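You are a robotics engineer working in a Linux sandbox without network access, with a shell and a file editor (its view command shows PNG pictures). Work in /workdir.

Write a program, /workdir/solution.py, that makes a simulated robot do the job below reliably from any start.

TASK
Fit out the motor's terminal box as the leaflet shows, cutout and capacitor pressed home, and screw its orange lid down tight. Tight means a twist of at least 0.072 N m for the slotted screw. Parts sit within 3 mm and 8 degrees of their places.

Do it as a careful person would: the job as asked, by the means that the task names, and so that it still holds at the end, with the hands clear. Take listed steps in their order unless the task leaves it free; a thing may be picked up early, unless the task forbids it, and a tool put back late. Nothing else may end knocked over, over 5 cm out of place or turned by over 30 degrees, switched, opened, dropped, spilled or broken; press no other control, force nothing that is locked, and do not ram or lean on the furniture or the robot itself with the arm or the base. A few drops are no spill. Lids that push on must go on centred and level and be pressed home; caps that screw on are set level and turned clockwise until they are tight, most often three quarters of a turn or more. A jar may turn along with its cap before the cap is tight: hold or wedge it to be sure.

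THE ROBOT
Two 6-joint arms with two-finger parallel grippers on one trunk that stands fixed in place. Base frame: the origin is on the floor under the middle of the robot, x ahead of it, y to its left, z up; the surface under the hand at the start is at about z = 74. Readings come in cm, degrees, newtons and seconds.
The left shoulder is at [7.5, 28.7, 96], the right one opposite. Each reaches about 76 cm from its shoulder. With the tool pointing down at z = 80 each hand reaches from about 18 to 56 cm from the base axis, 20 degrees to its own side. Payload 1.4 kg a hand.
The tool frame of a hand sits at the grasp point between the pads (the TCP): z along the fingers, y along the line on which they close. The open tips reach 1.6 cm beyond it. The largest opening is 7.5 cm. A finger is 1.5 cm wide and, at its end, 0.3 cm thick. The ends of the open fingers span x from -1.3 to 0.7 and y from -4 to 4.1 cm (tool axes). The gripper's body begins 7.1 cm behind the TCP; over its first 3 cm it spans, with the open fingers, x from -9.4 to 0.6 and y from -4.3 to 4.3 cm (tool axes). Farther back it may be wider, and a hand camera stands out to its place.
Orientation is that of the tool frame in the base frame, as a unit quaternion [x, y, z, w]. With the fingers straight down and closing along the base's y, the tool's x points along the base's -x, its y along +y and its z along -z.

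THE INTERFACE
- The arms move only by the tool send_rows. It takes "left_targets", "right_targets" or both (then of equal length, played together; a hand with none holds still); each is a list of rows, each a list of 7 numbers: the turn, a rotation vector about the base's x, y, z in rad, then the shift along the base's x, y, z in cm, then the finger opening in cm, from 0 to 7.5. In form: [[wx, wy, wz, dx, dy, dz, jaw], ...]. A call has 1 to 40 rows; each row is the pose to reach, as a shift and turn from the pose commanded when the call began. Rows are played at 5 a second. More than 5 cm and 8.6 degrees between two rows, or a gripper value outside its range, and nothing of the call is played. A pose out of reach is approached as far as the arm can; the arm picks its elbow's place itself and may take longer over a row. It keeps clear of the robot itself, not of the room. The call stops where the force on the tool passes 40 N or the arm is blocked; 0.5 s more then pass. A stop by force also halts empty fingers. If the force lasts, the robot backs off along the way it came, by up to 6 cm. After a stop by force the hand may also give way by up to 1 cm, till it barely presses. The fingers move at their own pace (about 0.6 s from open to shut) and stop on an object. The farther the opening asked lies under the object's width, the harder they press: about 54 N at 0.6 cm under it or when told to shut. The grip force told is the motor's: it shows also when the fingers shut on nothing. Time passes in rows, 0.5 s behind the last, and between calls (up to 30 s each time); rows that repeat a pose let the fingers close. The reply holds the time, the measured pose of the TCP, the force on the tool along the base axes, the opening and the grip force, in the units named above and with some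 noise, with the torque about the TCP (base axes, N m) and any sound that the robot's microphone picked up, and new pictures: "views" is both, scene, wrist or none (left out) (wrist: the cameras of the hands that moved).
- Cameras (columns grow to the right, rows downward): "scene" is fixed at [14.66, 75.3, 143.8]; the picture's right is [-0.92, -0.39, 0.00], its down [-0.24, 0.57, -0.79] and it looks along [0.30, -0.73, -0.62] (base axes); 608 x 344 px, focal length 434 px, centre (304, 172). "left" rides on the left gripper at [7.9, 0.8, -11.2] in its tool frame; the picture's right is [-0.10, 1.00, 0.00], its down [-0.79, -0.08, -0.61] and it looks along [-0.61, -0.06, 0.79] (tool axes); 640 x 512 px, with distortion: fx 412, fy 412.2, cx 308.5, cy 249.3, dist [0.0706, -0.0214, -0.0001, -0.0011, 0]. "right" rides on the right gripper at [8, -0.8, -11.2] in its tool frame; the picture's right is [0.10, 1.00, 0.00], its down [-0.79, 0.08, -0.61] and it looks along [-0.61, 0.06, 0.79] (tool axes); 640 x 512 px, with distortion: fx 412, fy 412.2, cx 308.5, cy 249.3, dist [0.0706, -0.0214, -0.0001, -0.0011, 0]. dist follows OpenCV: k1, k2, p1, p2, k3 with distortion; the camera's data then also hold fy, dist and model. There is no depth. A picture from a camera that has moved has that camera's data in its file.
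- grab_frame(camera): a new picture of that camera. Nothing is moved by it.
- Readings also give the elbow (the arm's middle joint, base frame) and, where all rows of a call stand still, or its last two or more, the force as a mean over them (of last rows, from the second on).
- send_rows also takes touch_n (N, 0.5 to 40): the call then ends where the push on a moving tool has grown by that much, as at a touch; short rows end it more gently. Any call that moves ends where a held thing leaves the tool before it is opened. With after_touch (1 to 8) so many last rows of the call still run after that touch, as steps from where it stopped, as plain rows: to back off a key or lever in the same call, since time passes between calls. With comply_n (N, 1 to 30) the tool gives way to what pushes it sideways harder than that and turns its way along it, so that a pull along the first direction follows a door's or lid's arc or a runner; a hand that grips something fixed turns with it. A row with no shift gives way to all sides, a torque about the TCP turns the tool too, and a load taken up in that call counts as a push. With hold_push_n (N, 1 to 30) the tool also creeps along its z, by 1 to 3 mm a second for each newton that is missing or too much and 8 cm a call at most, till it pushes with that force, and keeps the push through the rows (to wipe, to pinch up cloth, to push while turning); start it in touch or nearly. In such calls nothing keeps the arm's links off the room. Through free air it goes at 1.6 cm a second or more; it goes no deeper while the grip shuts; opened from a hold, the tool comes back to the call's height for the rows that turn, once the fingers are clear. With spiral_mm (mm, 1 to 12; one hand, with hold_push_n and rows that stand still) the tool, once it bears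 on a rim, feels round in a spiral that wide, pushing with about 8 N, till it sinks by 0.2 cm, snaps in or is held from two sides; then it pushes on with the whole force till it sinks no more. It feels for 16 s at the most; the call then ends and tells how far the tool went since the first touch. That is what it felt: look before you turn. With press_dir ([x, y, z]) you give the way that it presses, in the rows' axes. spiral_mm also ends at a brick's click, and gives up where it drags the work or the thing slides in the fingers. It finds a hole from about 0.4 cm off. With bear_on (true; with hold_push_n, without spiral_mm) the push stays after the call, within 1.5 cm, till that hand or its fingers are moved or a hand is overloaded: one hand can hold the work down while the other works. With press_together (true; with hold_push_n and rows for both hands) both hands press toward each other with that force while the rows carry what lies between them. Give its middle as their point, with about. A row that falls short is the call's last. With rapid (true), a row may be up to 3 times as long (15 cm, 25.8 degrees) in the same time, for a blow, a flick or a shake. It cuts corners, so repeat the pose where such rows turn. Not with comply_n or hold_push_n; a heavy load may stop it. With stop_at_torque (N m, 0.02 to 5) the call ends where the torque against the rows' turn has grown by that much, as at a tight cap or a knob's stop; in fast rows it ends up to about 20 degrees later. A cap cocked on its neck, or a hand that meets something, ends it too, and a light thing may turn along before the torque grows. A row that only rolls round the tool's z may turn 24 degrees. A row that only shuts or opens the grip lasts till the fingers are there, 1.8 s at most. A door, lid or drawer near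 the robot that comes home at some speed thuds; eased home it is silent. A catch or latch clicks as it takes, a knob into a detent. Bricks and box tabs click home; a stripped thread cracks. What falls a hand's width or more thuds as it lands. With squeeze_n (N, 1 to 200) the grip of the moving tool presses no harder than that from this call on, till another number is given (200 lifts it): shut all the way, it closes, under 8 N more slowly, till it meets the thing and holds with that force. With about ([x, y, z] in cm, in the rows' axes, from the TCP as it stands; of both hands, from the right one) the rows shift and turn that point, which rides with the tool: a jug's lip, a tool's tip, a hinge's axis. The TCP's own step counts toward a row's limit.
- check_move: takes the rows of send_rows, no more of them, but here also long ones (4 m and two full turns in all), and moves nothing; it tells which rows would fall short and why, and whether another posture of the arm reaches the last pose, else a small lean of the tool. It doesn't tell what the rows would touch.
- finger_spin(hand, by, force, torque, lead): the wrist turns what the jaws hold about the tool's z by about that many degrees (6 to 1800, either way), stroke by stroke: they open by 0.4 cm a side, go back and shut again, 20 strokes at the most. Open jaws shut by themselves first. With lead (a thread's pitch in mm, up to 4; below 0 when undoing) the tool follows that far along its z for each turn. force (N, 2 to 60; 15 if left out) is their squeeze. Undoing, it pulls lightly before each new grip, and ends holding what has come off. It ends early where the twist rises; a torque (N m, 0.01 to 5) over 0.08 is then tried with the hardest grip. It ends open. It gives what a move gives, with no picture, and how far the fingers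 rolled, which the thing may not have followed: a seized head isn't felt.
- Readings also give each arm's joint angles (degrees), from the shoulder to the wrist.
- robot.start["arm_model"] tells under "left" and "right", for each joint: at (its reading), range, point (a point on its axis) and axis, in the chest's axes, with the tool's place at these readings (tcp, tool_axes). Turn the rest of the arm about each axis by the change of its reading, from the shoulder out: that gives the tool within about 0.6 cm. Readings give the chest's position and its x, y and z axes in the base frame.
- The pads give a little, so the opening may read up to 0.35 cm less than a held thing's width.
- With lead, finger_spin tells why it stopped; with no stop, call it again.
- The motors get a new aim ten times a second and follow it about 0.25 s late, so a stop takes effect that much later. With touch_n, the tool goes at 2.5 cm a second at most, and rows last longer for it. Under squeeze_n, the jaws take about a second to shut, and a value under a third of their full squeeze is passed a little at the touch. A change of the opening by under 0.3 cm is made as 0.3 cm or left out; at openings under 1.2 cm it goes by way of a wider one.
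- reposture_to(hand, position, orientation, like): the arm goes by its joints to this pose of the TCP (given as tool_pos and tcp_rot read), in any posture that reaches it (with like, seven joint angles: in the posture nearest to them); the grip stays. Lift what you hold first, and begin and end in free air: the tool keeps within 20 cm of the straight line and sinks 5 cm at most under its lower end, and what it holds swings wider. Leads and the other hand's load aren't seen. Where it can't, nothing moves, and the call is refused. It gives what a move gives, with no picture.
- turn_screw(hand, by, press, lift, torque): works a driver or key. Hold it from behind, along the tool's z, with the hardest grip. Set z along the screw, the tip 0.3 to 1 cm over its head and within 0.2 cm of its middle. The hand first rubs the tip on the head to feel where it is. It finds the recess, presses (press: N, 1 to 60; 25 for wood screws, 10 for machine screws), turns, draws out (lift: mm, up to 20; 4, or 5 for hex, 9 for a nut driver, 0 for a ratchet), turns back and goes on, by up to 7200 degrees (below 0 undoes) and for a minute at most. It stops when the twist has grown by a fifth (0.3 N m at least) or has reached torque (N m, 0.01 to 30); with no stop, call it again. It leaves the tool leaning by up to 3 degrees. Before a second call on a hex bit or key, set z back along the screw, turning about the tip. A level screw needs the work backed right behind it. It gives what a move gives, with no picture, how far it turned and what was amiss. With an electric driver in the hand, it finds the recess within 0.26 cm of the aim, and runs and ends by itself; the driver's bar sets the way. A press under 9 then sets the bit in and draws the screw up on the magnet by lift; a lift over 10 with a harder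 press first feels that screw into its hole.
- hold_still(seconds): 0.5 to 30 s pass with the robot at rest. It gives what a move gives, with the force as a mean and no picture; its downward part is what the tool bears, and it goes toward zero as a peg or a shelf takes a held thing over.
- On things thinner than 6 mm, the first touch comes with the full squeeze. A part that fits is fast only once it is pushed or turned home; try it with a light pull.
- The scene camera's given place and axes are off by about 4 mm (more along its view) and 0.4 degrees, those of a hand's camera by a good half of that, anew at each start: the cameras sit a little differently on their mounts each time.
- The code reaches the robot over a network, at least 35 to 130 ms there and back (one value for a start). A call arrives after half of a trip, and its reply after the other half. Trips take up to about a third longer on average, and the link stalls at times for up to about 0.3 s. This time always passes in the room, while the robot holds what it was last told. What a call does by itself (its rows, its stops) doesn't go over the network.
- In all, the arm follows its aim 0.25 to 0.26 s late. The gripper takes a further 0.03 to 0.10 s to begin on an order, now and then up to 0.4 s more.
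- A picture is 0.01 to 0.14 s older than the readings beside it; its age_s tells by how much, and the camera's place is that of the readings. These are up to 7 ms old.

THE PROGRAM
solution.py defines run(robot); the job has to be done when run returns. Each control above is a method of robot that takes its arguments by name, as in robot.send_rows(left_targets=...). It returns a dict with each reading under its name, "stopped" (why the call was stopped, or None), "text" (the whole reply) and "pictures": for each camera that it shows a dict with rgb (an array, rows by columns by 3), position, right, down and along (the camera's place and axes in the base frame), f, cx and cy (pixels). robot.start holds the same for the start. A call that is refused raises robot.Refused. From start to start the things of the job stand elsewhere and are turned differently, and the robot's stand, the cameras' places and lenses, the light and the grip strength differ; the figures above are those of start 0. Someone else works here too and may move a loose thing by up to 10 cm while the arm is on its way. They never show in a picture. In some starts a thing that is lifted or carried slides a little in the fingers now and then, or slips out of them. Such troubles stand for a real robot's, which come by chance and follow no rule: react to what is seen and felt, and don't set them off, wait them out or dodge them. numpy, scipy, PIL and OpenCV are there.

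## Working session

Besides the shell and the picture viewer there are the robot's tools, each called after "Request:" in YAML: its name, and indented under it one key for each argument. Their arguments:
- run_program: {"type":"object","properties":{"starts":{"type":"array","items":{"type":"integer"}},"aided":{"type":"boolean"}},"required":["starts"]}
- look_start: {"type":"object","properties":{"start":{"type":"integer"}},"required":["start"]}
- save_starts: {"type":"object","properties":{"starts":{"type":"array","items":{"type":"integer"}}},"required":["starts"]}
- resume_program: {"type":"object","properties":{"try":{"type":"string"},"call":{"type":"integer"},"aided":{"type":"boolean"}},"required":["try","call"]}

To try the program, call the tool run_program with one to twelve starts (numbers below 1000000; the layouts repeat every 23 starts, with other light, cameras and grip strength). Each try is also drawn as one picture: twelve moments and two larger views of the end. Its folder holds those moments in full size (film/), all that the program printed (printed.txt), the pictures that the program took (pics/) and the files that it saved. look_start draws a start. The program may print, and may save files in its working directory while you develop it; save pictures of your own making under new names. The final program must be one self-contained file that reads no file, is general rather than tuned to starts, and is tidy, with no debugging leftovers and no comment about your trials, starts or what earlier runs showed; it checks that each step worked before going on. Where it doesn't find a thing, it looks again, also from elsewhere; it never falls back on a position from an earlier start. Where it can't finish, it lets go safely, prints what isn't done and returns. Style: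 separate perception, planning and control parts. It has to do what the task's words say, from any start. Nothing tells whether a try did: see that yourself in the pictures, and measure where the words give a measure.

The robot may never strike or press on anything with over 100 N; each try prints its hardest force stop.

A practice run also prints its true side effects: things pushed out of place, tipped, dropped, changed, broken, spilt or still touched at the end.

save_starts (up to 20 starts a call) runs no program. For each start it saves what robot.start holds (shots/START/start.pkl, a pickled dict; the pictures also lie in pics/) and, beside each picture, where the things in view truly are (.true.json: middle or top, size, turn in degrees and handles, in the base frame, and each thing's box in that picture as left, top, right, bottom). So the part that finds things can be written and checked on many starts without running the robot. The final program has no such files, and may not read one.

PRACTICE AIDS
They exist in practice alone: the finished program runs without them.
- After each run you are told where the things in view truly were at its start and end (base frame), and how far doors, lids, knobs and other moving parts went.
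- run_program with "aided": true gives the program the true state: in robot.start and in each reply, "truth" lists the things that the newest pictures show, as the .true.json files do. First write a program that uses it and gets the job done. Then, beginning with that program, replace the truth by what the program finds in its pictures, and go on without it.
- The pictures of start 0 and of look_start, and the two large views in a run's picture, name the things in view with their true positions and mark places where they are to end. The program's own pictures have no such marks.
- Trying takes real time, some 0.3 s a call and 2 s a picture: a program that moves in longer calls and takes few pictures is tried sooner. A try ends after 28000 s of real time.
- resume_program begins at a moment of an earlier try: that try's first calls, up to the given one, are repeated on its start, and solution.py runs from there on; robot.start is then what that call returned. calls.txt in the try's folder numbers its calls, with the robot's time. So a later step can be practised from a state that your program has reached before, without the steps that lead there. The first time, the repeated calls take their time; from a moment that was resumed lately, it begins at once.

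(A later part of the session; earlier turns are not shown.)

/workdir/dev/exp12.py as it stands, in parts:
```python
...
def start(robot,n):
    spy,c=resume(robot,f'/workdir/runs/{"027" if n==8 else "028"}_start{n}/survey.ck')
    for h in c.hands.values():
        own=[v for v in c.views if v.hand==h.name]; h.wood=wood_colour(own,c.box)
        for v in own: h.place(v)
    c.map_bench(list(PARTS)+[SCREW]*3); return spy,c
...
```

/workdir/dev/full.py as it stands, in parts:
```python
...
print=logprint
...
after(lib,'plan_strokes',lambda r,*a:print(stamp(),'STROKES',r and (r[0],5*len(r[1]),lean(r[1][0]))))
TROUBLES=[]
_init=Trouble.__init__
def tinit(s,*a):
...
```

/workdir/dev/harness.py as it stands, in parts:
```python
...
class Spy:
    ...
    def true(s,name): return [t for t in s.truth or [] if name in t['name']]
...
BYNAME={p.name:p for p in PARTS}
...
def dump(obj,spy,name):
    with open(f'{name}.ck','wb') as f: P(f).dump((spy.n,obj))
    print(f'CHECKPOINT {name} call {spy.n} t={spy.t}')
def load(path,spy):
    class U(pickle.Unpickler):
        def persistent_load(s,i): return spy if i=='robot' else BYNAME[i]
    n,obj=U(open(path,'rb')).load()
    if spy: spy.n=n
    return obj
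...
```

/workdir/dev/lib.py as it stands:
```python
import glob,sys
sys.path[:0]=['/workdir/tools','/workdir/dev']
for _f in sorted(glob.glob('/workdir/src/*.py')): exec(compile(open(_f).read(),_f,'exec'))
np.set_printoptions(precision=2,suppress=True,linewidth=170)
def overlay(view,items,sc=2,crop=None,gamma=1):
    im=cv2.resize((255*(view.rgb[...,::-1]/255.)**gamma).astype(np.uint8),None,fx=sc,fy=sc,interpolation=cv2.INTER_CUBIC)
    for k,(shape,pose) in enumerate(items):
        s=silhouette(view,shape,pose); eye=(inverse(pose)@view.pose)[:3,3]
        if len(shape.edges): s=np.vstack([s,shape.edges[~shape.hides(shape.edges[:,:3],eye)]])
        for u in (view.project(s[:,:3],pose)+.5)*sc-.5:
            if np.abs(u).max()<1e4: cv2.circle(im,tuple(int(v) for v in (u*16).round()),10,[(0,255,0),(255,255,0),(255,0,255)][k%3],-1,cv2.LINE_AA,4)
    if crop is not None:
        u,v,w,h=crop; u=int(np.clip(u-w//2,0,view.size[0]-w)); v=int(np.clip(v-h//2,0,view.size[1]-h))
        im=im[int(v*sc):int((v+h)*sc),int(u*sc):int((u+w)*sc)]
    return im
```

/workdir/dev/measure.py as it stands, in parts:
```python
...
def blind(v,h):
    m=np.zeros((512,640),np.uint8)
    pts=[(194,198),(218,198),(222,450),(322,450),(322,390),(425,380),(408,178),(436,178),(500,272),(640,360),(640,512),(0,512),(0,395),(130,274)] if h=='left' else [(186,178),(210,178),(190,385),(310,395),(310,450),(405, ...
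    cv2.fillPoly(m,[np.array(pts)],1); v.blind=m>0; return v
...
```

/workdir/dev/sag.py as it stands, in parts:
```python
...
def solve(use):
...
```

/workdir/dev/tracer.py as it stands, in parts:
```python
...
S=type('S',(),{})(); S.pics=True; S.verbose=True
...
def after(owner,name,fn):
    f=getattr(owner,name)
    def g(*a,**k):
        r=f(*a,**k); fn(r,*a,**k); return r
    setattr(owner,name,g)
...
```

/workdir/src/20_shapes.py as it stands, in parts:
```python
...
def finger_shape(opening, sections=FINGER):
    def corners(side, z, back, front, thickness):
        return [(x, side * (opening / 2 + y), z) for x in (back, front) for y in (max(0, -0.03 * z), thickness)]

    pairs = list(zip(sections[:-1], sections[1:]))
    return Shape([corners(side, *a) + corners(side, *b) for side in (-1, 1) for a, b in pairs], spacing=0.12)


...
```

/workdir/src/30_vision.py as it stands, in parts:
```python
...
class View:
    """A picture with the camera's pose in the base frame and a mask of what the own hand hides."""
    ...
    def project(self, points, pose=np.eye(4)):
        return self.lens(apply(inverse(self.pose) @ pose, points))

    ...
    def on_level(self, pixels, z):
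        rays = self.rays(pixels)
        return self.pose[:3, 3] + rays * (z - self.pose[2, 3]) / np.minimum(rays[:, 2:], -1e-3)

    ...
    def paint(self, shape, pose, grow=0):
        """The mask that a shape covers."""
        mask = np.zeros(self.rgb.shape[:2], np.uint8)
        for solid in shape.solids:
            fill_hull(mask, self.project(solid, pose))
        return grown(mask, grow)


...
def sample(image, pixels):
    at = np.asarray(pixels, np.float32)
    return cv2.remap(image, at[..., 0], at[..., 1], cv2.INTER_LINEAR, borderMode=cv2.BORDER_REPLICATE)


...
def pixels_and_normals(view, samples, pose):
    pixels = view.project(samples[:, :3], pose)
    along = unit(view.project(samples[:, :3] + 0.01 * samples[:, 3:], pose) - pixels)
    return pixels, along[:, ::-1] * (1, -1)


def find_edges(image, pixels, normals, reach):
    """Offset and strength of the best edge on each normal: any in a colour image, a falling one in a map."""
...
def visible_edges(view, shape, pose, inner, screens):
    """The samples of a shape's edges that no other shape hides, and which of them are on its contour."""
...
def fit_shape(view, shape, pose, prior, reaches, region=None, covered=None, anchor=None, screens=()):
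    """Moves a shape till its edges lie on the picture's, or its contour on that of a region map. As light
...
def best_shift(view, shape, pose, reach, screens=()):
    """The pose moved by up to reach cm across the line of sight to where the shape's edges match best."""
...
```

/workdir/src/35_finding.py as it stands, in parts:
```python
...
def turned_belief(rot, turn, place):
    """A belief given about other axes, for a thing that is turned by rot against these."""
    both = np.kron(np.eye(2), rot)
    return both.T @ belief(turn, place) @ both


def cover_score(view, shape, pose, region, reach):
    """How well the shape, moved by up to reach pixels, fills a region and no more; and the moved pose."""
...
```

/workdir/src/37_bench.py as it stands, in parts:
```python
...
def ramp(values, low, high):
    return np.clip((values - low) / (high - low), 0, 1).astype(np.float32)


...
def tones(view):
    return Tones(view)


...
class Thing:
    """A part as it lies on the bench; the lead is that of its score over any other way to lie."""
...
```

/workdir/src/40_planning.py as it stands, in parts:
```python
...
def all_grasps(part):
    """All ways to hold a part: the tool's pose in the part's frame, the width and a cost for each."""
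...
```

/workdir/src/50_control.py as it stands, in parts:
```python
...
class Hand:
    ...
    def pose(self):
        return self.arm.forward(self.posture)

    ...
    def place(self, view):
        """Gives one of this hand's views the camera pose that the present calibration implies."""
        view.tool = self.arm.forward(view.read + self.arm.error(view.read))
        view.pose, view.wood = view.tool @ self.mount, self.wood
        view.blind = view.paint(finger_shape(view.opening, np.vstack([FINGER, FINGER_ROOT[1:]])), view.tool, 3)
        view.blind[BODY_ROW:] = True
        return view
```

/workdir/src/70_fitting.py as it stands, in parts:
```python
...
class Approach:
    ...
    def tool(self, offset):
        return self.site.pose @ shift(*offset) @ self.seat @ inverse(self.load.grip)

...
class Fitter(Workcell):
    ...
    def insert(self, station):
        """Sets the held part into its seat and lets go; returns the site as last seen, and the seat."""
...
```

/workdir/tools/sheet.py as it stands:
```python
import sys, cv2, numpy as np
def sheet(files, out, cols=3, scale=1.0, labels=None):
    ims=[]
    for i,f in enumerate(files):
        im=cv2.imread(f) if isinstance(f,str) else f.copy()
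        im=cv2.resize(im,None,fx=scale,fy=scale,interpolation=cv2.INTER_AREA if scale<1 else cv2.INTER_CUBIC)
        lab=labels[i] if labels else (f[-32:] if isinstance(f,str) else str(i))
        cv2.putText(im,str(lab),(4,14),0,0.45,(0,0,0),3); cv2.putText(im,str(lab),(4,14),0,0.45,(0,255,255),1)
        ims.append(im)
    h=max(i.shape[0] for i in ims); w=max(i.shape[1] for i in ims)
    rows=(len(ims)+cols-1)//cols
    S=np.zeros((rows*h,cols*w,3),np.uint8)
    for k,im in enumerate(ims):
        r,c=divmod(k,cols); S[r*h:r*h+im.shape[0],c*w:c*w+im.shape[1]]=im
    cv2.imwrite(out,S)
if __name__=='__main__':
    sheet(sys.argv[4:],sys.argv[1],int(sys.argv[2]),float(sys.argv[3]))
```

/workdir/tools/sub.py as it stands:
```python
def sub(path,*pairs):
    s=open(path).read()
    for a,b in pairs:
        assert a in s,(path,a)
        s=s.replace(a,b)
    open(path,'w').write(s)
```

```bash
cd /workdir/runs; sed -n '/put the lid/,$p' 060_start1/log.txt | cut -c1-220 | head -20; echo; sed -n '/fit the terminal/,$p' 060_start13/log.txt | grep -v " aim " | cut -c1-220 | head -40
```

```text
[301 t=508] ===== put the lid on
[304 t=514] PLAN lid [ 55.54 -29.09] rest 0 score 0.81 right final lean -25 cost 6.8  true ([55.5, -29.0, 75.7], 0, -15.0)
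 again None
[307 t=522] TROUBLE the lid is no longer where it was
Trying again: the lid is no longer where it was.
[314 t=534] LOST lid [ 55.54 -29.09] ([57.5, -20.3, 75.7], 0, -14.0)
[316 t=537] stock [('lid', [58.0, -20.0])]
[318 t=539] PLAN lid [ 57.62 -20.4 ] rest 0 score 0.74 right final lean -25 cost 7.0  true ([57.5, -20.3, 75.7], 0, -14.0)
 again [-0.17 -0.14 -0.11 -0.21]
picked lid right w5.72 lean -25/-25 cost 7.0 [ 0.5  -0.    2.22] [ 0.8  -0.01  2.32] 5.66
  grip change [ 0.  0. -0.] [ 0.3  -0.01  0.1 ] goal
  333 aim [-0.01 -0.    0.01] off [-5.63 -0.49  2.52] site 0.99 part 0.90 [0.79 2.32] (-5.5, -0.4, 3.8, 1, -180.0)
  336 aim [-0.01 -0.    0.01] off [-4.17 -0.45  2.5 ] site 0.97 part 0.92 [0.8  2.31] (-4.0, -0.4, 3.8, 1, -180.0)
  on [-0.31  0.15 -0.03  0.05  0.03  0.06]
[348 t=593] lid_on_box [ 0.    0.01 -0.03 -0.06  0.17 -0.01] [(0.0, 0.0, 1.3, 0, -180.0)]
[353 t=603] LOST lid [50.52 -4.81] ([50.5, -5.0, 89.9], 0, 90.0)
[358 t=616] stock []
[361 t=623] stock []
[364 t=630] stock []
[400 t=698] stock []

[67 t=140] ===== fit the terminal block
[69 t=156] PLAN terminal block [60.23 14.21] rest 0 score 0.89 left stop [36.49 16.  ] lean -20 cost 6.3 ASKEW tilt -1 yaw -24 o 3.4 true ([60.3, 14.1, 74.7], 0, -160.0)
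 again [ 0.27  0.08 -0.25 -0.06]
picked terminal block left w1.6 lean -20/-20 cost 6.3 [0.11 0.01 1.31] [ 0.1 -0.   1.3] 1.55
[87 t=186] put down [36.56 15.85]
[90 t=193] PLAN terminal block [36.45 15.72] rest 0 score 1.00 left final lean -15 cost 7.4  true ([36.6, 16.0, 74.7], 0, 149.0)
 again [ 0.28  0.27 -0.01  0.04]
picked terminal block left w1.6 lean -15/-15 cost 7.4 [ 0.1 -0.   1.3] [0.1  0.   1.49] 1.53
  grip change [-0. -0.  0.] [0.   0.   0.19] goal
  bear 3 [-0.1  -0.04  0.  ] [ 2.5 -2.3  4. ]
  bear 6 [-0.1  -0.01 -0.04] [ 4.  -2.6  6.3]
[120 t=232] seated [-0.28 -0.39 -0.28  0.04  0.06  0.08] [(-3.0, 2.2, -1.5, 0, -180.0)]
CHECKPOINT s1 call 120 t=232.1
[120 t=232] ===== fit the thermal cutout
[124 t=241] LOST thermal cutout [40.63  1.25] ([38.1, 9.9, 74.8], 90, -101.0)
[126 t=244] stock [('utout', [38.0, 10.0])]
[138 t=273] PLAN thermal cutout [38.29 10.25] rest 1 score 0.92 right stop [ 30.49 -34.  ] lean 40 cost 17.6  true ([38.1, 9.9, 74.8], 90, -101.0)
 again [ 0.   -0.52 -0.06  0.25]
picked thermal cutout right w2.0 lean 40/-50 cost 17.6 [ 0.18 -0.    1.36] [ 0.11 -0.02  1.49] 1.89
[156 t=314] put down [ 30.48 -33.97]
[166 t=337] PLAN thermal cutout [ 30.14 -34.3 ] rest 3 score 1.00 right stop [ 30.49 -34.  ] lean 9 cost 2.8 ASKEW tilt -8 yaw 2 o 3.2 true ([30.5, -33.8, 74.9], 180, 150.0)
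 again [-0.04  0.51  0.06 -0.01]
picked thermal cutout right w2.0 lean 9/9 cost 2.8 [-0.15 -0.04  1.14] [-0.14 -0.    1.05] 1.9
[181 t=373] put down [ 30.55 -33.95]
[190 t=392] PLAN thermal cutout [ 30.33 -33.74] rest 2 score 1.00 right stop [ 30.49 -26.  ] lean 5 cost 20.0  true ([30.6, -33.8, 74.9], 180, 92.0)
 again [-0.    0.22 -0.05  0.32]
picked thermal cutout right w1.6 lean 5/5 cost 20.0 [-0.1  -0.    1.04] [-0.2   0.    1.22] 1.5
[208 t=426] put down [ 30.53 -26.03]
[221 t=459] PLAN thermal cutout [ 30.42 -26.39] rest 3 score 1.00 right stop [ 30.49 -10.  ] lean 12 cost 2.8 ASKEW tilt 8 yaw 2 o 3.2 true []
 again [-0.06 -0.04 -0.28  0.07]
picked thermal cutout right w2.0 lean 12/12 cost 2.8 [-0.15  0.03  1.18] [-0.13 -0.    1.09] 1.94
[242 t=520] put down [30.51 -9.93]
[255 t=555] PLAN thermal cutout [30.44 -9.82] rest 2 score 1.00 right stop [ 30.49 -26.  ] lean 5 cost 20.0  true []
 again [ 0.   -0.28 -0.38 -0.03]
[266 t=585] TROUBLE the fingers did not close on the thermal cutout as they should
Trying again: the fingers did not close on the thermal cutout as they should.
[280 t=620] PLAN thermal cutout [30.59 -9.84] rest 2 score 1.00 right stop [ 30.49 -26.  ] lean 5 cost 20.0  true ([30.5, -10.2, 74.9], 180, -60.0)
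 again [ 0.    0.18 -0.42  0.13]
[292 t=656] TROUBLE the fingers did not close on the thermal cutout as they should
Trying again: the fingers did not close on the thermal cutout as they should.
```

```bash
cd /workdir/runs/060_start13; ls *.jpg | tr '\n' ' '; cd /workdir; python tools/sheet.py tmp/a.png 5 0.75 $(ls runs/060_start13/{14*,15*,16*,17*,19*,2[0-6]*}_{pre,held,trouble}.jpg 2>/dev/null | sort -t/ -k3 -n | head -10)
```

```text
101_held.jpg 104_block.jpg 106_block.jpg 108_block.jpg 110_block.jpg 112_block.jpg 120_seated.jpg 140_pre.jpg 147_held.jpg 168_pre.jpg 174_held.jpg 193_pre.jpg 200_held.jpg 227_pre.jpg 235_held.jpg 260_pre.jpg 266_trouble.jpg 285_pre.jpg 292_trouble.jpg 307_pre.jpg 313_trouble.jpg 322_pre.jpg 329_trouble.jpg 338_pre.jpg 344_trouble.jpg 351_pre.jpg 351_trouble.jpg 364_pre.jpg 371_trouble.jpg 384_pre.jpg 390_trouble.jpg 72_pre.jpg 78_held.jpg 93_pre.jpg 
```

View /workdir/tmp/a.png

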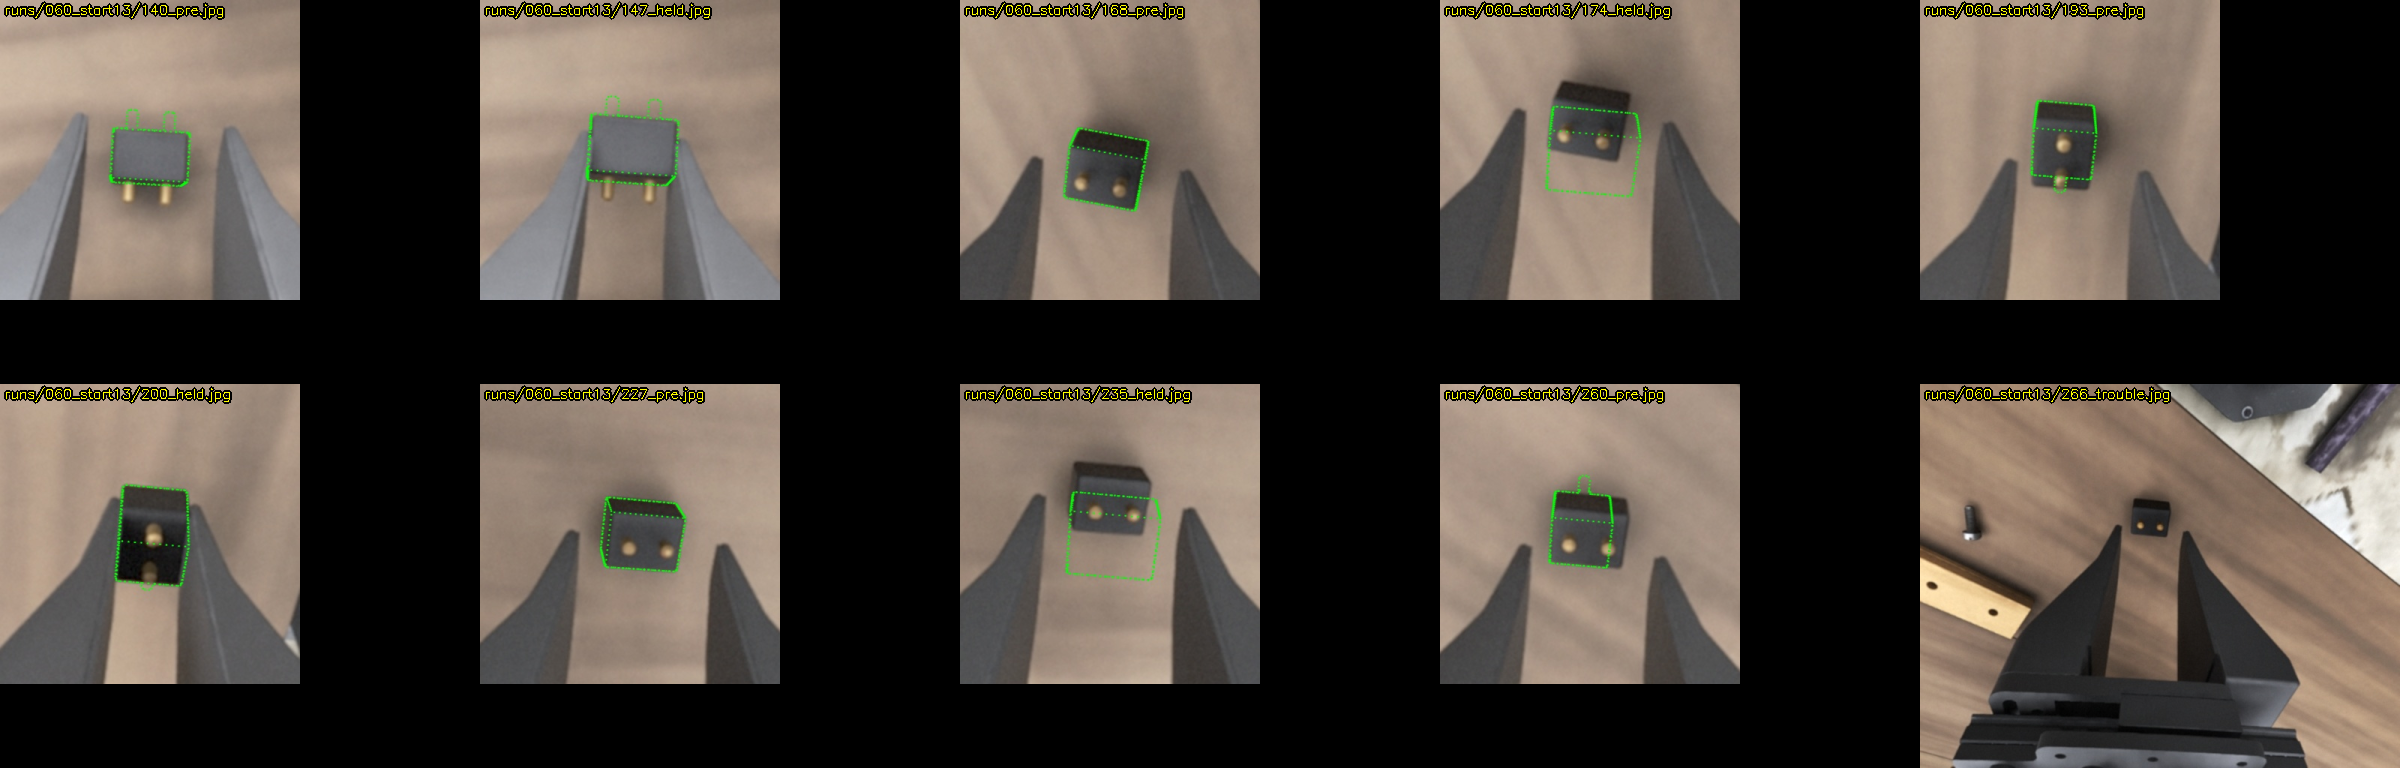

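```bash
cd /workdir/runs; sed -n '/put the lid/,$p' 060_start10/log.txt | cut -c1-200 | grep -v "Trying" | head -75; grep -B6 -A6 "138 t" 060_start10/log.txt | cut -c1-250
```

```text
[223 t=359] ===== put the lid on
[226 t=365] PLAN lid [ 58.57 -31.04] rest 0 score 0.96 right final lean -35 cost 10.1  true ([58.9, -30.8, 75.7], 0, 9.0)
 again [-0.13 -0.17 -0.16 -0.11]
picked lid right w5.72 lean -35/-35 cost 10.1 [ 0.79 -0.    2.06] [ 0.94 -0.03  2.07] 5.66
  grip change [ 1.  1. -1.] [ 0.15 -0.03  0.01] goal
  242 aim 0 off [-5.7  -0.42  2.32] site 0.86 part 0.91 [1.   2.21] (-5.6, -0.5, 3.6, 4, -180.0)
  245 aim 0 off [-4.39 -0.7   2.37] site 0.98 part 0.92 [1.   2.21] (-4.1, -0.6, 3.6, 4, -180.0)
  on [-0.56  1.13  0.05 -0.06 -0.17  0.31]
[259 t=418] lid_on_box None [(0.1, 0.4, 1.6, 3, -180.0)]
[261 t=421] lid_on_box None [(0.1, 0.4, 1.6, 3, -180.0)]
[263 t=424] lid_on_box [ 0.03  0.01  0.02 -0.14 -0.03 -0.01] [(0.1, 0.4, 1.6, 3, -180.0)]
CHECKPOINT s5 call 263 t=423.5
[263 t=424] ===== set screw 1
[265 t=428] PLAN screw [39.72 -8.78] rest 0 score 0.78 right stop [30.44  0.01] lean -34 cost 17.8  true ([39.6, -9.6, 74.3], 80, -177.0)
 again [ 0.21  0.32 -0.27  0.36]
  tips None
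[270 t=445] TROUBLE the fingers do not get around the screw
[275 t=455] PLAN screw [39.89 -9.22] rest 0 score 0.78 right stop [30.44  0.01] lean -34 cost 17.8  true ([39.6, -9.6, 74.3], 80, -177.0)
 again [0.05 0.33 0.2  0.64]
  tips None
[280 t=471] TROUBLE the fingers do not get around the screw
[285 t=481] PLAN screw [39.7  -8.51] rest 0 score 0.78 right stop [30.44  0.01] lean -34 cost 17.8  true ([39.6, -9.6, 74.3], 80, -177.0)
 again [ 0.19  0.24 -0.47  0.11]
  tips None
[290 t=500] TROUBLE the fingers do not get around the screw
[294 t=508] PLAN screw [39.83 -8.71] rest 0 score 0.78 right stop [30.44  0.01] lean -34 cost 17.8  true ([39.6, -9.6, 74.3], 80, -177.0)
 again [ 0.11  0.27 -0.25  0.2 ]
  tips None
[299 t=525] TROUBLE the fingers do not get around the screw
[304 t=535] PLAN screw [39.8  -8.76] rest 0 score 0.78 right stop [30.44  0.01] lean -34 cost 17.8  true ([39.6, -9.6, 74.3], 80, -177.0)
 again [ 0.06  0.26 -0.21  0.26]
  tips None
[308 t=552] TROUBLE the fingers do not get around the screw
[313 t=563] PLAN screw [39.81 -8.72] rest 0 score 0.78 right stop [30.44  0.01] lean -34 cost 17.8  true ([39.6, -9.6, 74.3], 80, -177.0)
 again [ 0.27  0.32 -0.25  0.26]
  tips None
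[318 t=580] TROUBLE the fingers do not get around the screw
[323 t=590] PLAN screw [39.75 -8.57] rest 0 score 0.78 right stop [30.44  0.01] lean -34 cost 17.8  true ([39.6, -9.6, 74.3], 80, -177.0)
 again [ 0.13  0.24 -0.27  0.15]
  tips [0.84 0.09 0.76]
  tips [ 0.28 -0.02  1.14]
picked screw right w0.92 lean -33/-34 cost 17.8 [ 0.3  -0.    1.18] [0.27 0.   1.16] 0.76
[341 t=622] put down [30.79  0.2 ]
[344 t=629] PLAN screw [30.88  0.13] rest 0 score 1.00 left final lean -36 cost 9.2  true ([30.7, -0.8, 74.3], 80, -148.0)
 again [ 0.3  -0.15  0.1  -0.76]
  tips [0.54 0.12 0.95]
  tips [-0.03  0.06  1.37]
picked screw left w0.92 lean -35/45 cost 9.2 [ 0.03 -0.    1.37] [-0.1  -0.01  1.36] 0.76
  grip change [0. 2. 0.] [-0.13 -0.01 -0.  ] goal
  360 aim 0 off [-0.47 -0.63  2.9 ] site 0.78 part 0.90 [-0.1   1.36] (-4.5, -5.7, 2.7, 2, -87.0)
  362 aim 0 off [-0.13 -0.28  2.15] site 0.73 part 0.90 [-0.1   1.36] (-4.3, -5.3, 1.8, 2, -87.0)
  364 aim 0 off [-0.17 -0.    1.97] site 0.80 part 0.85 [-0.1   1.36] (-4.3, -5.1, 1.7, 2, -87.0)
  366 aim 0 off [ 0.07 -0.04  1.28] site 0.81 part 0.80 [-0.11  1.36] (-3.9, -5.2, 0.9, 3, -87.0)
  368 aim [-0.01  0.    0.01] off [-0.07 -0.12  1.89] site 0.93 part 0.83 [-0.18  1.28] (-3.9, -5.2, 1.3, 3, -87.0)
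  370 aim [-0.07 -0.01  0.39] off [-0.66 -0.33  2.68] site 0.63 part 0.83 [-0.14  1.3 ] (-4.2, -5.3, 2.1, 17, -88.0)
  372 aim [-0.07 -0.01  0.39] off [-0.6  -0.04  2.58] site 0.67 part 0.50 [-0.1   1.35] (-3.8, -5.0, 2.2, 27, -89.0)
  [373 t=688.6] left hand out of reach, approached as far as the arm can: row 3 (row 3: joint 6 at its end (1 is at the shoulder); short by 0.3 cm and 4.0 degrees)
[374 t=689] TROUBLE a pose was out of the left arm's reach
[378 t=696] TROUBLE the screw is not in the fingers as it should be
[383 t=702] put down [32.99  8.22]
[385 t=704] PLAN screw [32.59  7.95] rest 0 score 1.00 left final lean -16 cost 11.9  true ([32.4, 8.0, 74.3], 80, 155.0)
 again [-0.69  0.09  0.12  0.04]
  tips None
[389 t=717] TROUBLE the fingers do not get around the screw
CHECKPOINT s6 call 393 t=726.5
[393 t=726] ===== set screw 2
[395 t=731] PLAN screw [32.85  8.16] rest 0 score 1.00 left final lean -16 cost 12.9  true ([32.4, 8.0, 74.3], 80, 155.0)
 again [-0.58 -0.07  0.03 -0.3 ]
  tips None
[400 t=754] TROUBLE the fingers do not get around the screw
[404 t=759] PLAN screw [32.6   7.96] rest 0 score 1.00 left final lean -16 cost 11.8  true ([32.4, 8.0, 74.3], 80, 155.0)
 again [-0.64  0.08  0.13  0.01]
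  tips None
[408 t=775] TROUBLE the fingers do not get around the screw
[412 t=781] PLAN screw [32.59  7.96] rest 0 score 1.00 left final lean -16 cost 12.1  true ([32.4, 8.0, 74.3], 80, 155.0)
[124 t=222] ===== fit the capacitor
[127 t=228] PLAN capacitor [34.68  6.03] rest 0 score 1.15 left final lean -23 cost 10.5  true ([34.6, 5.8, 75.5], 0, -91.0)
 again [-0.32 -0.15 -0.32  0.09]
picked capacitor left w2.9 lean -23/-23 cost 10.5 [ 0.18 -0.    0.91] [0.36 0.01 1.09] 2.89
  grip change [ 0. -0.  0.] [0.19 0.01 0.18] goal
  [137 t=243.8] stopped in row 4 (left hand): the held thing left the tool; the commanded pose is now the measured one
[138 t=245] TROUBLE stopped in row 4 (left hand): the held thing left the tool; the commanded pose is now the measured one
Trying again: stopped in row 4 (left hand): the held thing left the tool; the commanded pose is now the measured one.
[142 t=250] stock [('citor', [35.0, 2.0])]
[144 t=254] PLAN capacitor [35.23  2.01] rest 0 score 1.12 left final lean -23 cost 10.5  true ([35.4, 2.1, 75.5], 48, -87.0)
 again [0.23 0.12 0.12 0.13]
picked capacitor left w2.9 lean -23/-23 cost 10.5 [ 0.18 -0.    0.91] [0.16 0.01 0.98] 2.89
  grip change [ 0. -0.  0.] [-0.01  0.01  0.07] goal
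```

```bash
cd /workdir; python tools/sheet.py tmp/a.png 4 0.8 $(ls runs/060_start10/*_tips.jpg | head -8)
```

```text
(no output)
```

View /workdir/tmp/a.png

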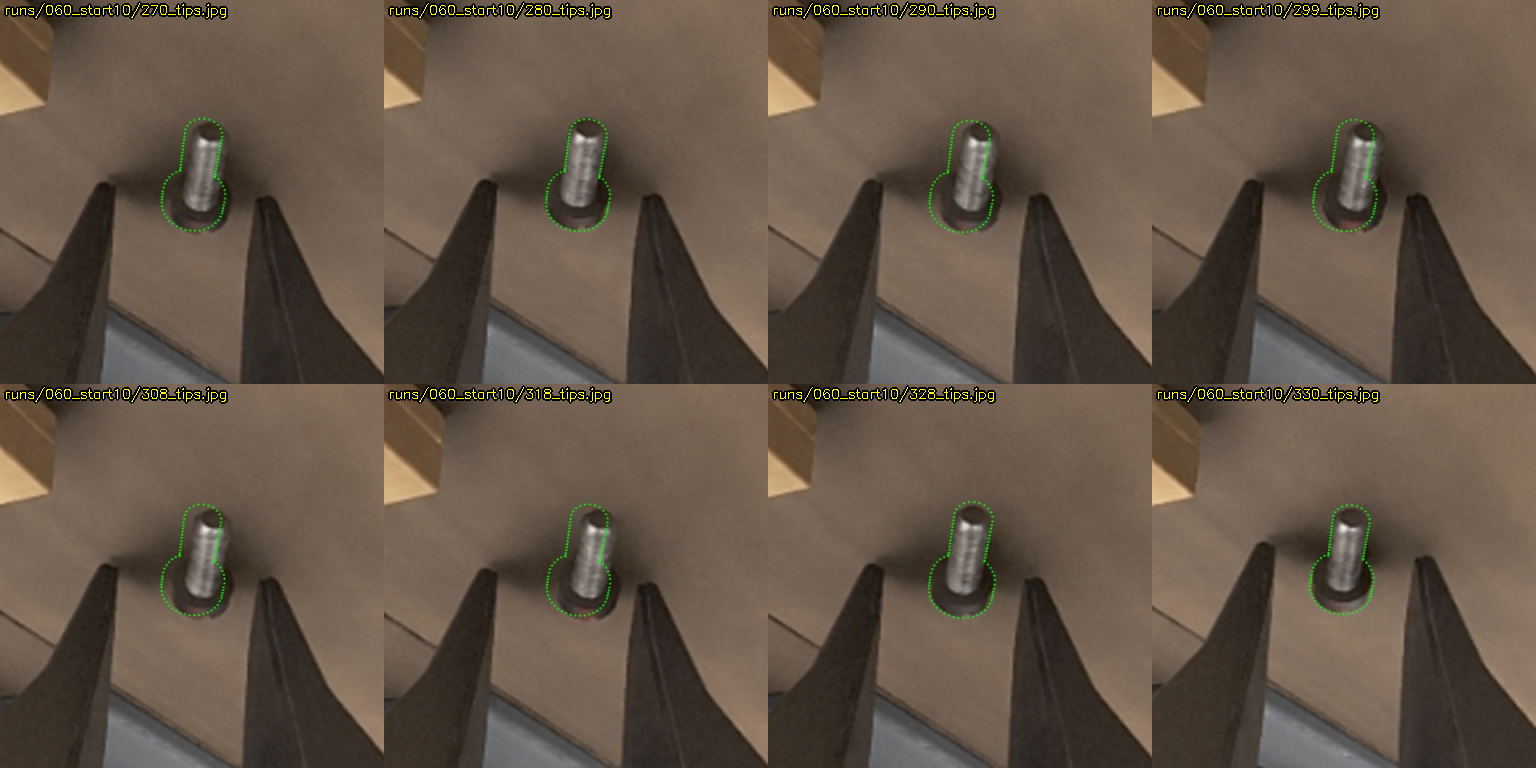

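```bash
cd /workdir; ls runs/060_start10/pics | sed -n '200,204p'; python - <<'E'
import cv2,sys
sys.path.insert(0,'tools')
from sheet import sheet
fs=['060_start10/259_side','060_start10/261_side','060_start10/263_side','060_start1/348_side','060_start10/235_held','060_start10/245_lid']
import glob
ims=[cv2.imread(f'runs/{f}.jpg') for f in fs]
print([i is not None for i in ims],glob.glob('runs/060_start10/23*.jpg'))
sheet([i[:400] for i in ims if i is not None],'tmp/a.png',3)
E
```

```text
379_right.png
387_right.json
387_right.png
393_left.json
393_left.png
[True, True, True, True, False, True] ['runs/060_start10/237_held.jpg'][ WARN:0@0.025] global loadsave.cpp:275 findDecoder imread_('runs/060_start10/235_held.jpg'): can't open/read file: check file path/integrity
```

View /workdir/tmp/a.png

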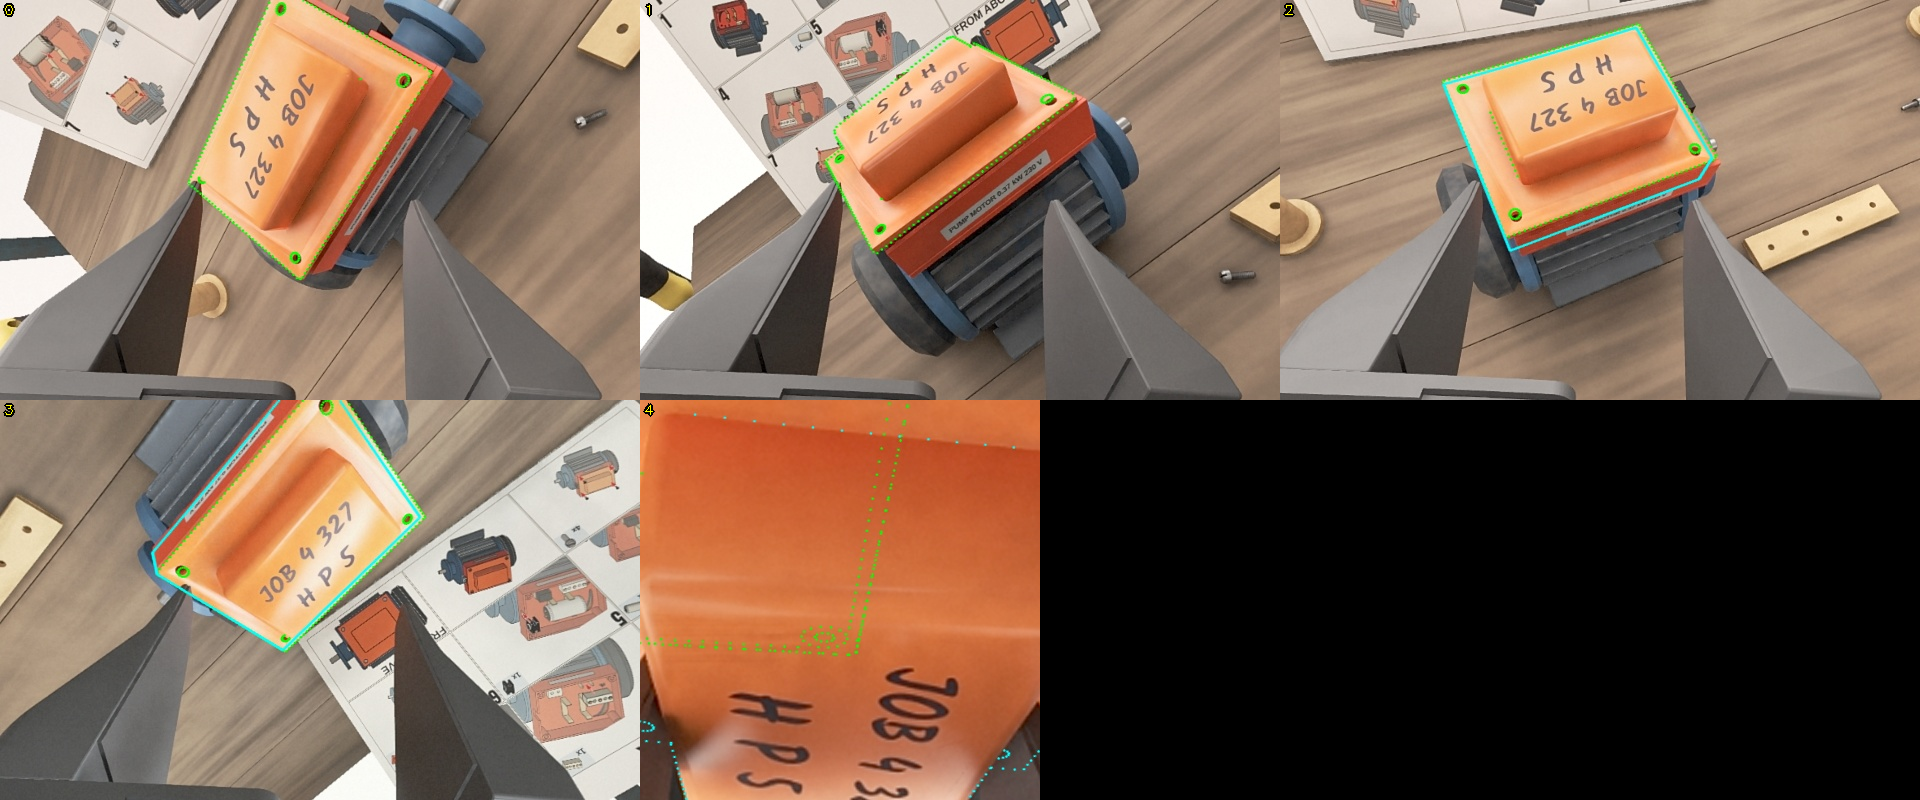

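```bash
cd /workdir; cat runs/060_start10/pics/379_right.json | tr -d ' \n' | cut -c1-500; echo; cat >> dev/harness.py <<'E'
SHAPES={'BOX':BOX,'CLOSED':CLOSED_BOX,'WALLS':WALLS,'HEAD':HEAD,**{p.name+' shape':p.shape for p in PARTS}}
class Light(pickle.Pickler):
    def persistent_id(s,o):
        if isinstance(o,Part): return ('part',o.name)
        if isinstance(o,Shape): return next((('shape',k) for k,v in SHAPES.items() if v is o),None)
        if isinstance(o,View) and hasattr(o,'call'): return ('view',{k:v for k,v in o.__dict__.items() if k not in('rgb','blind')})
def rebuild_view(run,d):
    v=View.__new__(View); v.__dict__.update(d); v.rgb=cv2.imread(f'/workdir/runs/{run}/pics/{v.call:03d}_{v.hand}.png')[...,::-1].copy()
    v.blind=v.paint(finger_shape(v.opening,np.vstack([FINGER,FINGER_ROOT[1:]])),v.tool,3); v.blind[BODY_ROW:]=True
    return v
def records(run,name,calls=None):
    """(call, args, truth) of the recorded perception calls"""
    class U(pickle.Unpickler):
        def persistent_load(s,i): return BYNAME[i[1]] if i[0]=='part' else SHAPES[i[1]] if i[0]=='shape' else rebuild_view(run,i[1])
    with open(f'/workdir/runs/{run}/records.pkl','rb') as f:
        while True:
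            try: k,n,blob=pickle.load(f)
            except EOFError: return
            if k==name and (calls is None or n in calls): yield (n,*U(io.BytesIO(blob)).load())
def view_at(run,n,c,opening=7.5):
    p=glob.glob(f'/workdir/runs/{run}/pics/{n:03d}_*.json'); p=[q for q in p if 'true' not in q][0]; d=json.load(open(p)); d['rgb']=cv2.imread(p[:-4]+'png')[...,::-1]
    h=c.hands['left' if 'left' in p else 'right']; v=View(d); v.read=h.told.solve(v.pose@inverse(CAMERA_MOUNT[h.name])); v.hand,v.opening=h.name,opening
    return h.place(v)
E
python - <<'E'
import sys; sys.path.insert(0,'tools')
from sub import sub
sub('dev/full.py',("TROUBLES=[]\n","""after(Hand,'look',lambda v,h:setattr(v,'call',S.spy.n))
REC=open('records.pkl','wb')
def record(name):
    f=getattr(lib,name)
    def g(*a):
        b=io.BytesIO(); Light(b).dump((a,S.spy.truth)); pickle.dump((name,S.spy.n,b.getvalue()),REC); REC.flush()
        return f(*a)
    setattr(lib,name,g)
for _n in ('find_at_fingertips','lid_on_box','find_seated','head_height','find_again','fit_held'): record(_n)
TROUBLES=[]
"""))
E
cd dev; cat > t1.py <<'E'
from harness import *
from sheet import sheet
run='060_start10'; c=load(f'/workdir/runs/{run}/s5.ck',None)
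for n in (270,280,290,299,308,328,389,400):
    v=view_at(run,n,c,2.12); T=json.load(open(glob.glob(f'/workdir/runs/{run}/pics/{n}_*.true.json')[0])) if glob.glob(f'/workdir/runs/{run}/pics/{n}_*.true.json') else None
    g=all_grasps(SCREW); 
    pos=apply(v.tool,[(0.6,0,0.9)])[0]; yaw=heading(v.tool[:3,1])-90
    best=None
    for y in (yaw,yaw+180):
        th=Thing(SCREW,0,frame(rz(y),pos))
        level = apply(v.tool, finger_shape(v.opening).points)[:, 2].min(); start=th.pose.copy(); start[2,3]=SCREW.rests[0][2,3]+level-TABLE_Z
        moved = v.project(best_shift(v, SCREW.shape, start, 0.8)[None, :3, 3]); start[:3, 3] = v.on_level(moved, start[2, 3])[0]
        fit = fit_shape(v, SCREW.shape, start, turned_belief(start[:3, :3], (0.3, 0.3, 4), (0.5, 0.5, 0.005)), (4, 3, 2, 2))
        if best is None or fit.share>best.share: best=fit
    s,_=visible_edges(v,SCREW.shape,best.pose,True,()); px,nr=pixels_and_normals(v,s,best.pose); o,st=find_edges(v.image,px,nr,2)
    print(n,f'{best.share:.2f}',np.percentile(st,[10,25,50,75]),np.percentile(np.abs(o),[25,50,75]),sample(v.image,px[None]).mean())
E
python t1.py
```

```text
{"position":[31.09,-14.12,82.25],"right":[-0.9984,-0.0568,-0.0011],"down":[-0.0147,0.2415,0.9703],"along":[-0.0549,0.9688,-0.242],"f":412.0,"cx":308.5,"cy":249.3,"fy":412.2,"dist":[0.0706,-0.0214,-0.0001,-0.0011,0],"model":"radial","age_s":0.053}
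Traceback (most recent call last):
  File "/workdir/dev/t1.py", line 5, in <module>
    v=view_at(run,n,c,2.12); T=json.load(open(glob.glob(f'/workdir/runs/{run}/pics/{n}_*.true.json')[0])) if glob.glob(f'/workdir/runs/{run}/pics/{n}_*.true.json') else None
  File "/workdir/dev/harness.py", line 83, in view_at
    p=glob.glob(f'/workdir/runs/{run}/pics/{n:03d}_*.json'); p=[q for q in p if 'true' not in q][0]; d=json.load(open(p)); d['rgb']=cv2.imread(p[:-4]+'png')[...,::-1]
                                                               ~~~~~~~~~~~~~~~~~~~~~~~~~~~~~~~~~^^^
IndexError: list index out of range
```

```bash
cd /workdir; ls runs/060_start10/pics | grep png | sed -n '70,90p' | tr '\n' ' '; grep -n grab runs/060_start10/calls.txt | sed -n '70,76p'; ls runs/060_start10/pics | grep -c png;  grep -c grab runs/060_start10/calls.txt
```

```text
271_right.png 276_right.png 280_right.png 285_right.png 295_right.png 297_right.png 299_right.png 301_right.png 305_right.png 307_right.png 312_right.png 316_right.png 318_right.png 323_right.png 327_right.png 329_right.png 333_right.png 337_right.png 339_right.png 344_right.png 346_right.png 250:250 404.2 s grab_frame
259:259 418.6 s grab_frame
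261:261 421.1 s grab_frame
263:263 423.7 s grab_frame
265:265 428.1 s grab_frame
268:268 441.5 s grab_frame
270:270 445.5 s grab_frame
188
185
```

```bash
cd /workdir; python - <<'E'
import sys; sys.path.insert(0,'tools')
from sub import sub
sub('dev/harness.py',("def rebuild_view(run,d):","""@functools.lru_cache(None)
def pic_files(run):
    calls=[int(l.split()[0]) for l in open(f'/workdir/runs/{run}/calls.txt') if 'grab_frame' in l]
    files=sorted((p for p in glob.glob(f'/workdir/runs/{run}/pics/*.png') if not os.path.basename(p).startswith('000')),key=lambda p:int(os.path.basename(p).split('_')[0]))
    return dict(zip(calls[::-1],files[::-1]))
def rebuild_view(run,d):"""),
("cv2.imread(f'/workdir/runs/{run}/pics/{v.call:03d}_{v.hand}.png')","cv2.imread(pic_files(run)[v.call])"),
("p=glob.glob(f'/workdir/runs/{run}/pics/{n:03d}_*.json'); p=[q for q in p if 'true' not in q][0];","p=pic_files(run)[n][:-3]+'json';"))
sub('dev/t1.py',("; T=json.load(open(glob.glob(f'/workdir/runs/{run}/pics/{n}_*.true.json')[0])) if glob.glob(f'/workdir/runs/{run}/pics/{n}_*.true.json') else None",""))
E
cd dev; python t1.py
```

```text
270 0.53 [ 3.07  4.39 15.21 25.2 ] [0.22 0.8  1.65] 41.429756
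280 0.46 [ 1.09  2.7  13.28 21.18] [0.34 0.62 1.66] 34.247997
290 0.57 [ 2.24  4.14 15.28 26.71] [0.29 0.61 1.07] 51.07603
299 0.55 [ 3.1  5.  15.1 25.7] [0.22 0.63 1.21] 42.276314
308 0.49 [ 3.04  4.16 15.07 25.6 ] [0.18 1.06 1.41] 50.264984
328 0.51 [ 0.99  4.5  14.37 21.41] [0.36 0.62 1.39] 32.9943
389 0.42 [ 1.58  2.58  4.93 22.91] [0.25 0.5  0.95] 56.935177
400 0.40 [ 1.11  1.83  3.06 20.17] [0.17 0.58 1.23] 52.170174
```

```bash
cd /workdir/dev; cat > t1.py <<'E'
from harness import *
from sheet import sheet
run='060_start10'; c=load(f'/workdir/runs/{run}/s5.ck',None); ims=[[],[],[]]
for n in (270,280,308,389,400,412+4,):
    if n not in pic_files(run): n=min(k for k in pic_files(run) if k>=n)
    v=view_at(run,n,c,2.12); pos=apply(v.tool,[(0.6,0,0.9)])[0]; yaw=heading(v.tool[:3,1])-90
    best=None; T=tones(v); chroma=ramp(cv2.GaussianBlur(T.warm,(0,0),.8),0.95,0.45)
    for y in (yaw,yaw+180):
        th=Thing(SCREW,0,frame(rz(y),pos))
        level = apply(v.tool, finger_shape(v.opening).points)[:, 2].min(); start=th.pose.copy(); start[2,3]=SCREW.rests[0][2,3]+level-TABLE_Z
        sc,p=cover_score(v,SCREW.shape,start,np.where(v.blind,0,2*chroma-1).astype(np.float32),25)
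        if best is None or sc>best[0]: best=(sc,p,start)
    sc,p,start=best; pr=turned_belief(start[:3, :3], (0.3, 0.3, 4), (0.5, 0.5, 0.005))
    f1=fit_shape(v,SCREW.shape,p,pr,(4,3,2),chroma)
    moved = v.project(best_shift(v, SCREW.shape, start, 0.8)[None, :3, 3]); start[:3, 3] = v.on_level(moved, start[2, 3])[0]
    f0 = fit_shape(v, SCREW.shape, start, pr, (4, 3, 2, 2))
    print(n,f'{sc:.2f} {f1.share:.2f} {f0.share:.2f}',(f1.pose-f0.pose)[:2,3])
    crop=(*v.project(p[None,:3,3])[0]-(0,15),100,100)
    ims[0].append(overlay(v,[(SCREW.shape,f0.pose)],3,crop,.65)); ims[1].append(overlay(v,[(SCREW.shape,f1.pose)],3,crop,.65))
    w=copy.copy(v); w.rgb=np.repeat((chroma*255).astype(np.uint8)[...,None],3,2); ims[2].append(overlay(w,[],3,crop))
sheet(sum(ims,[]),'../tmp/a.png',6)
E
python t1.py
```

```text
270 0.37 0.19 0.53 [ 0.07 -0.4 ]
280 0.38 0.20 0.46 [ 0.17 -0.22]
308 0.37 0.17 0.49 [ 0.25 -0.23]
389 0.69 0.69 0.42 [-0.14  0.04]
400 0.69 0.77 0.40 [-0.22  0.01]
416 0.69 0.78 0.38 [-0.1   0.04]
```

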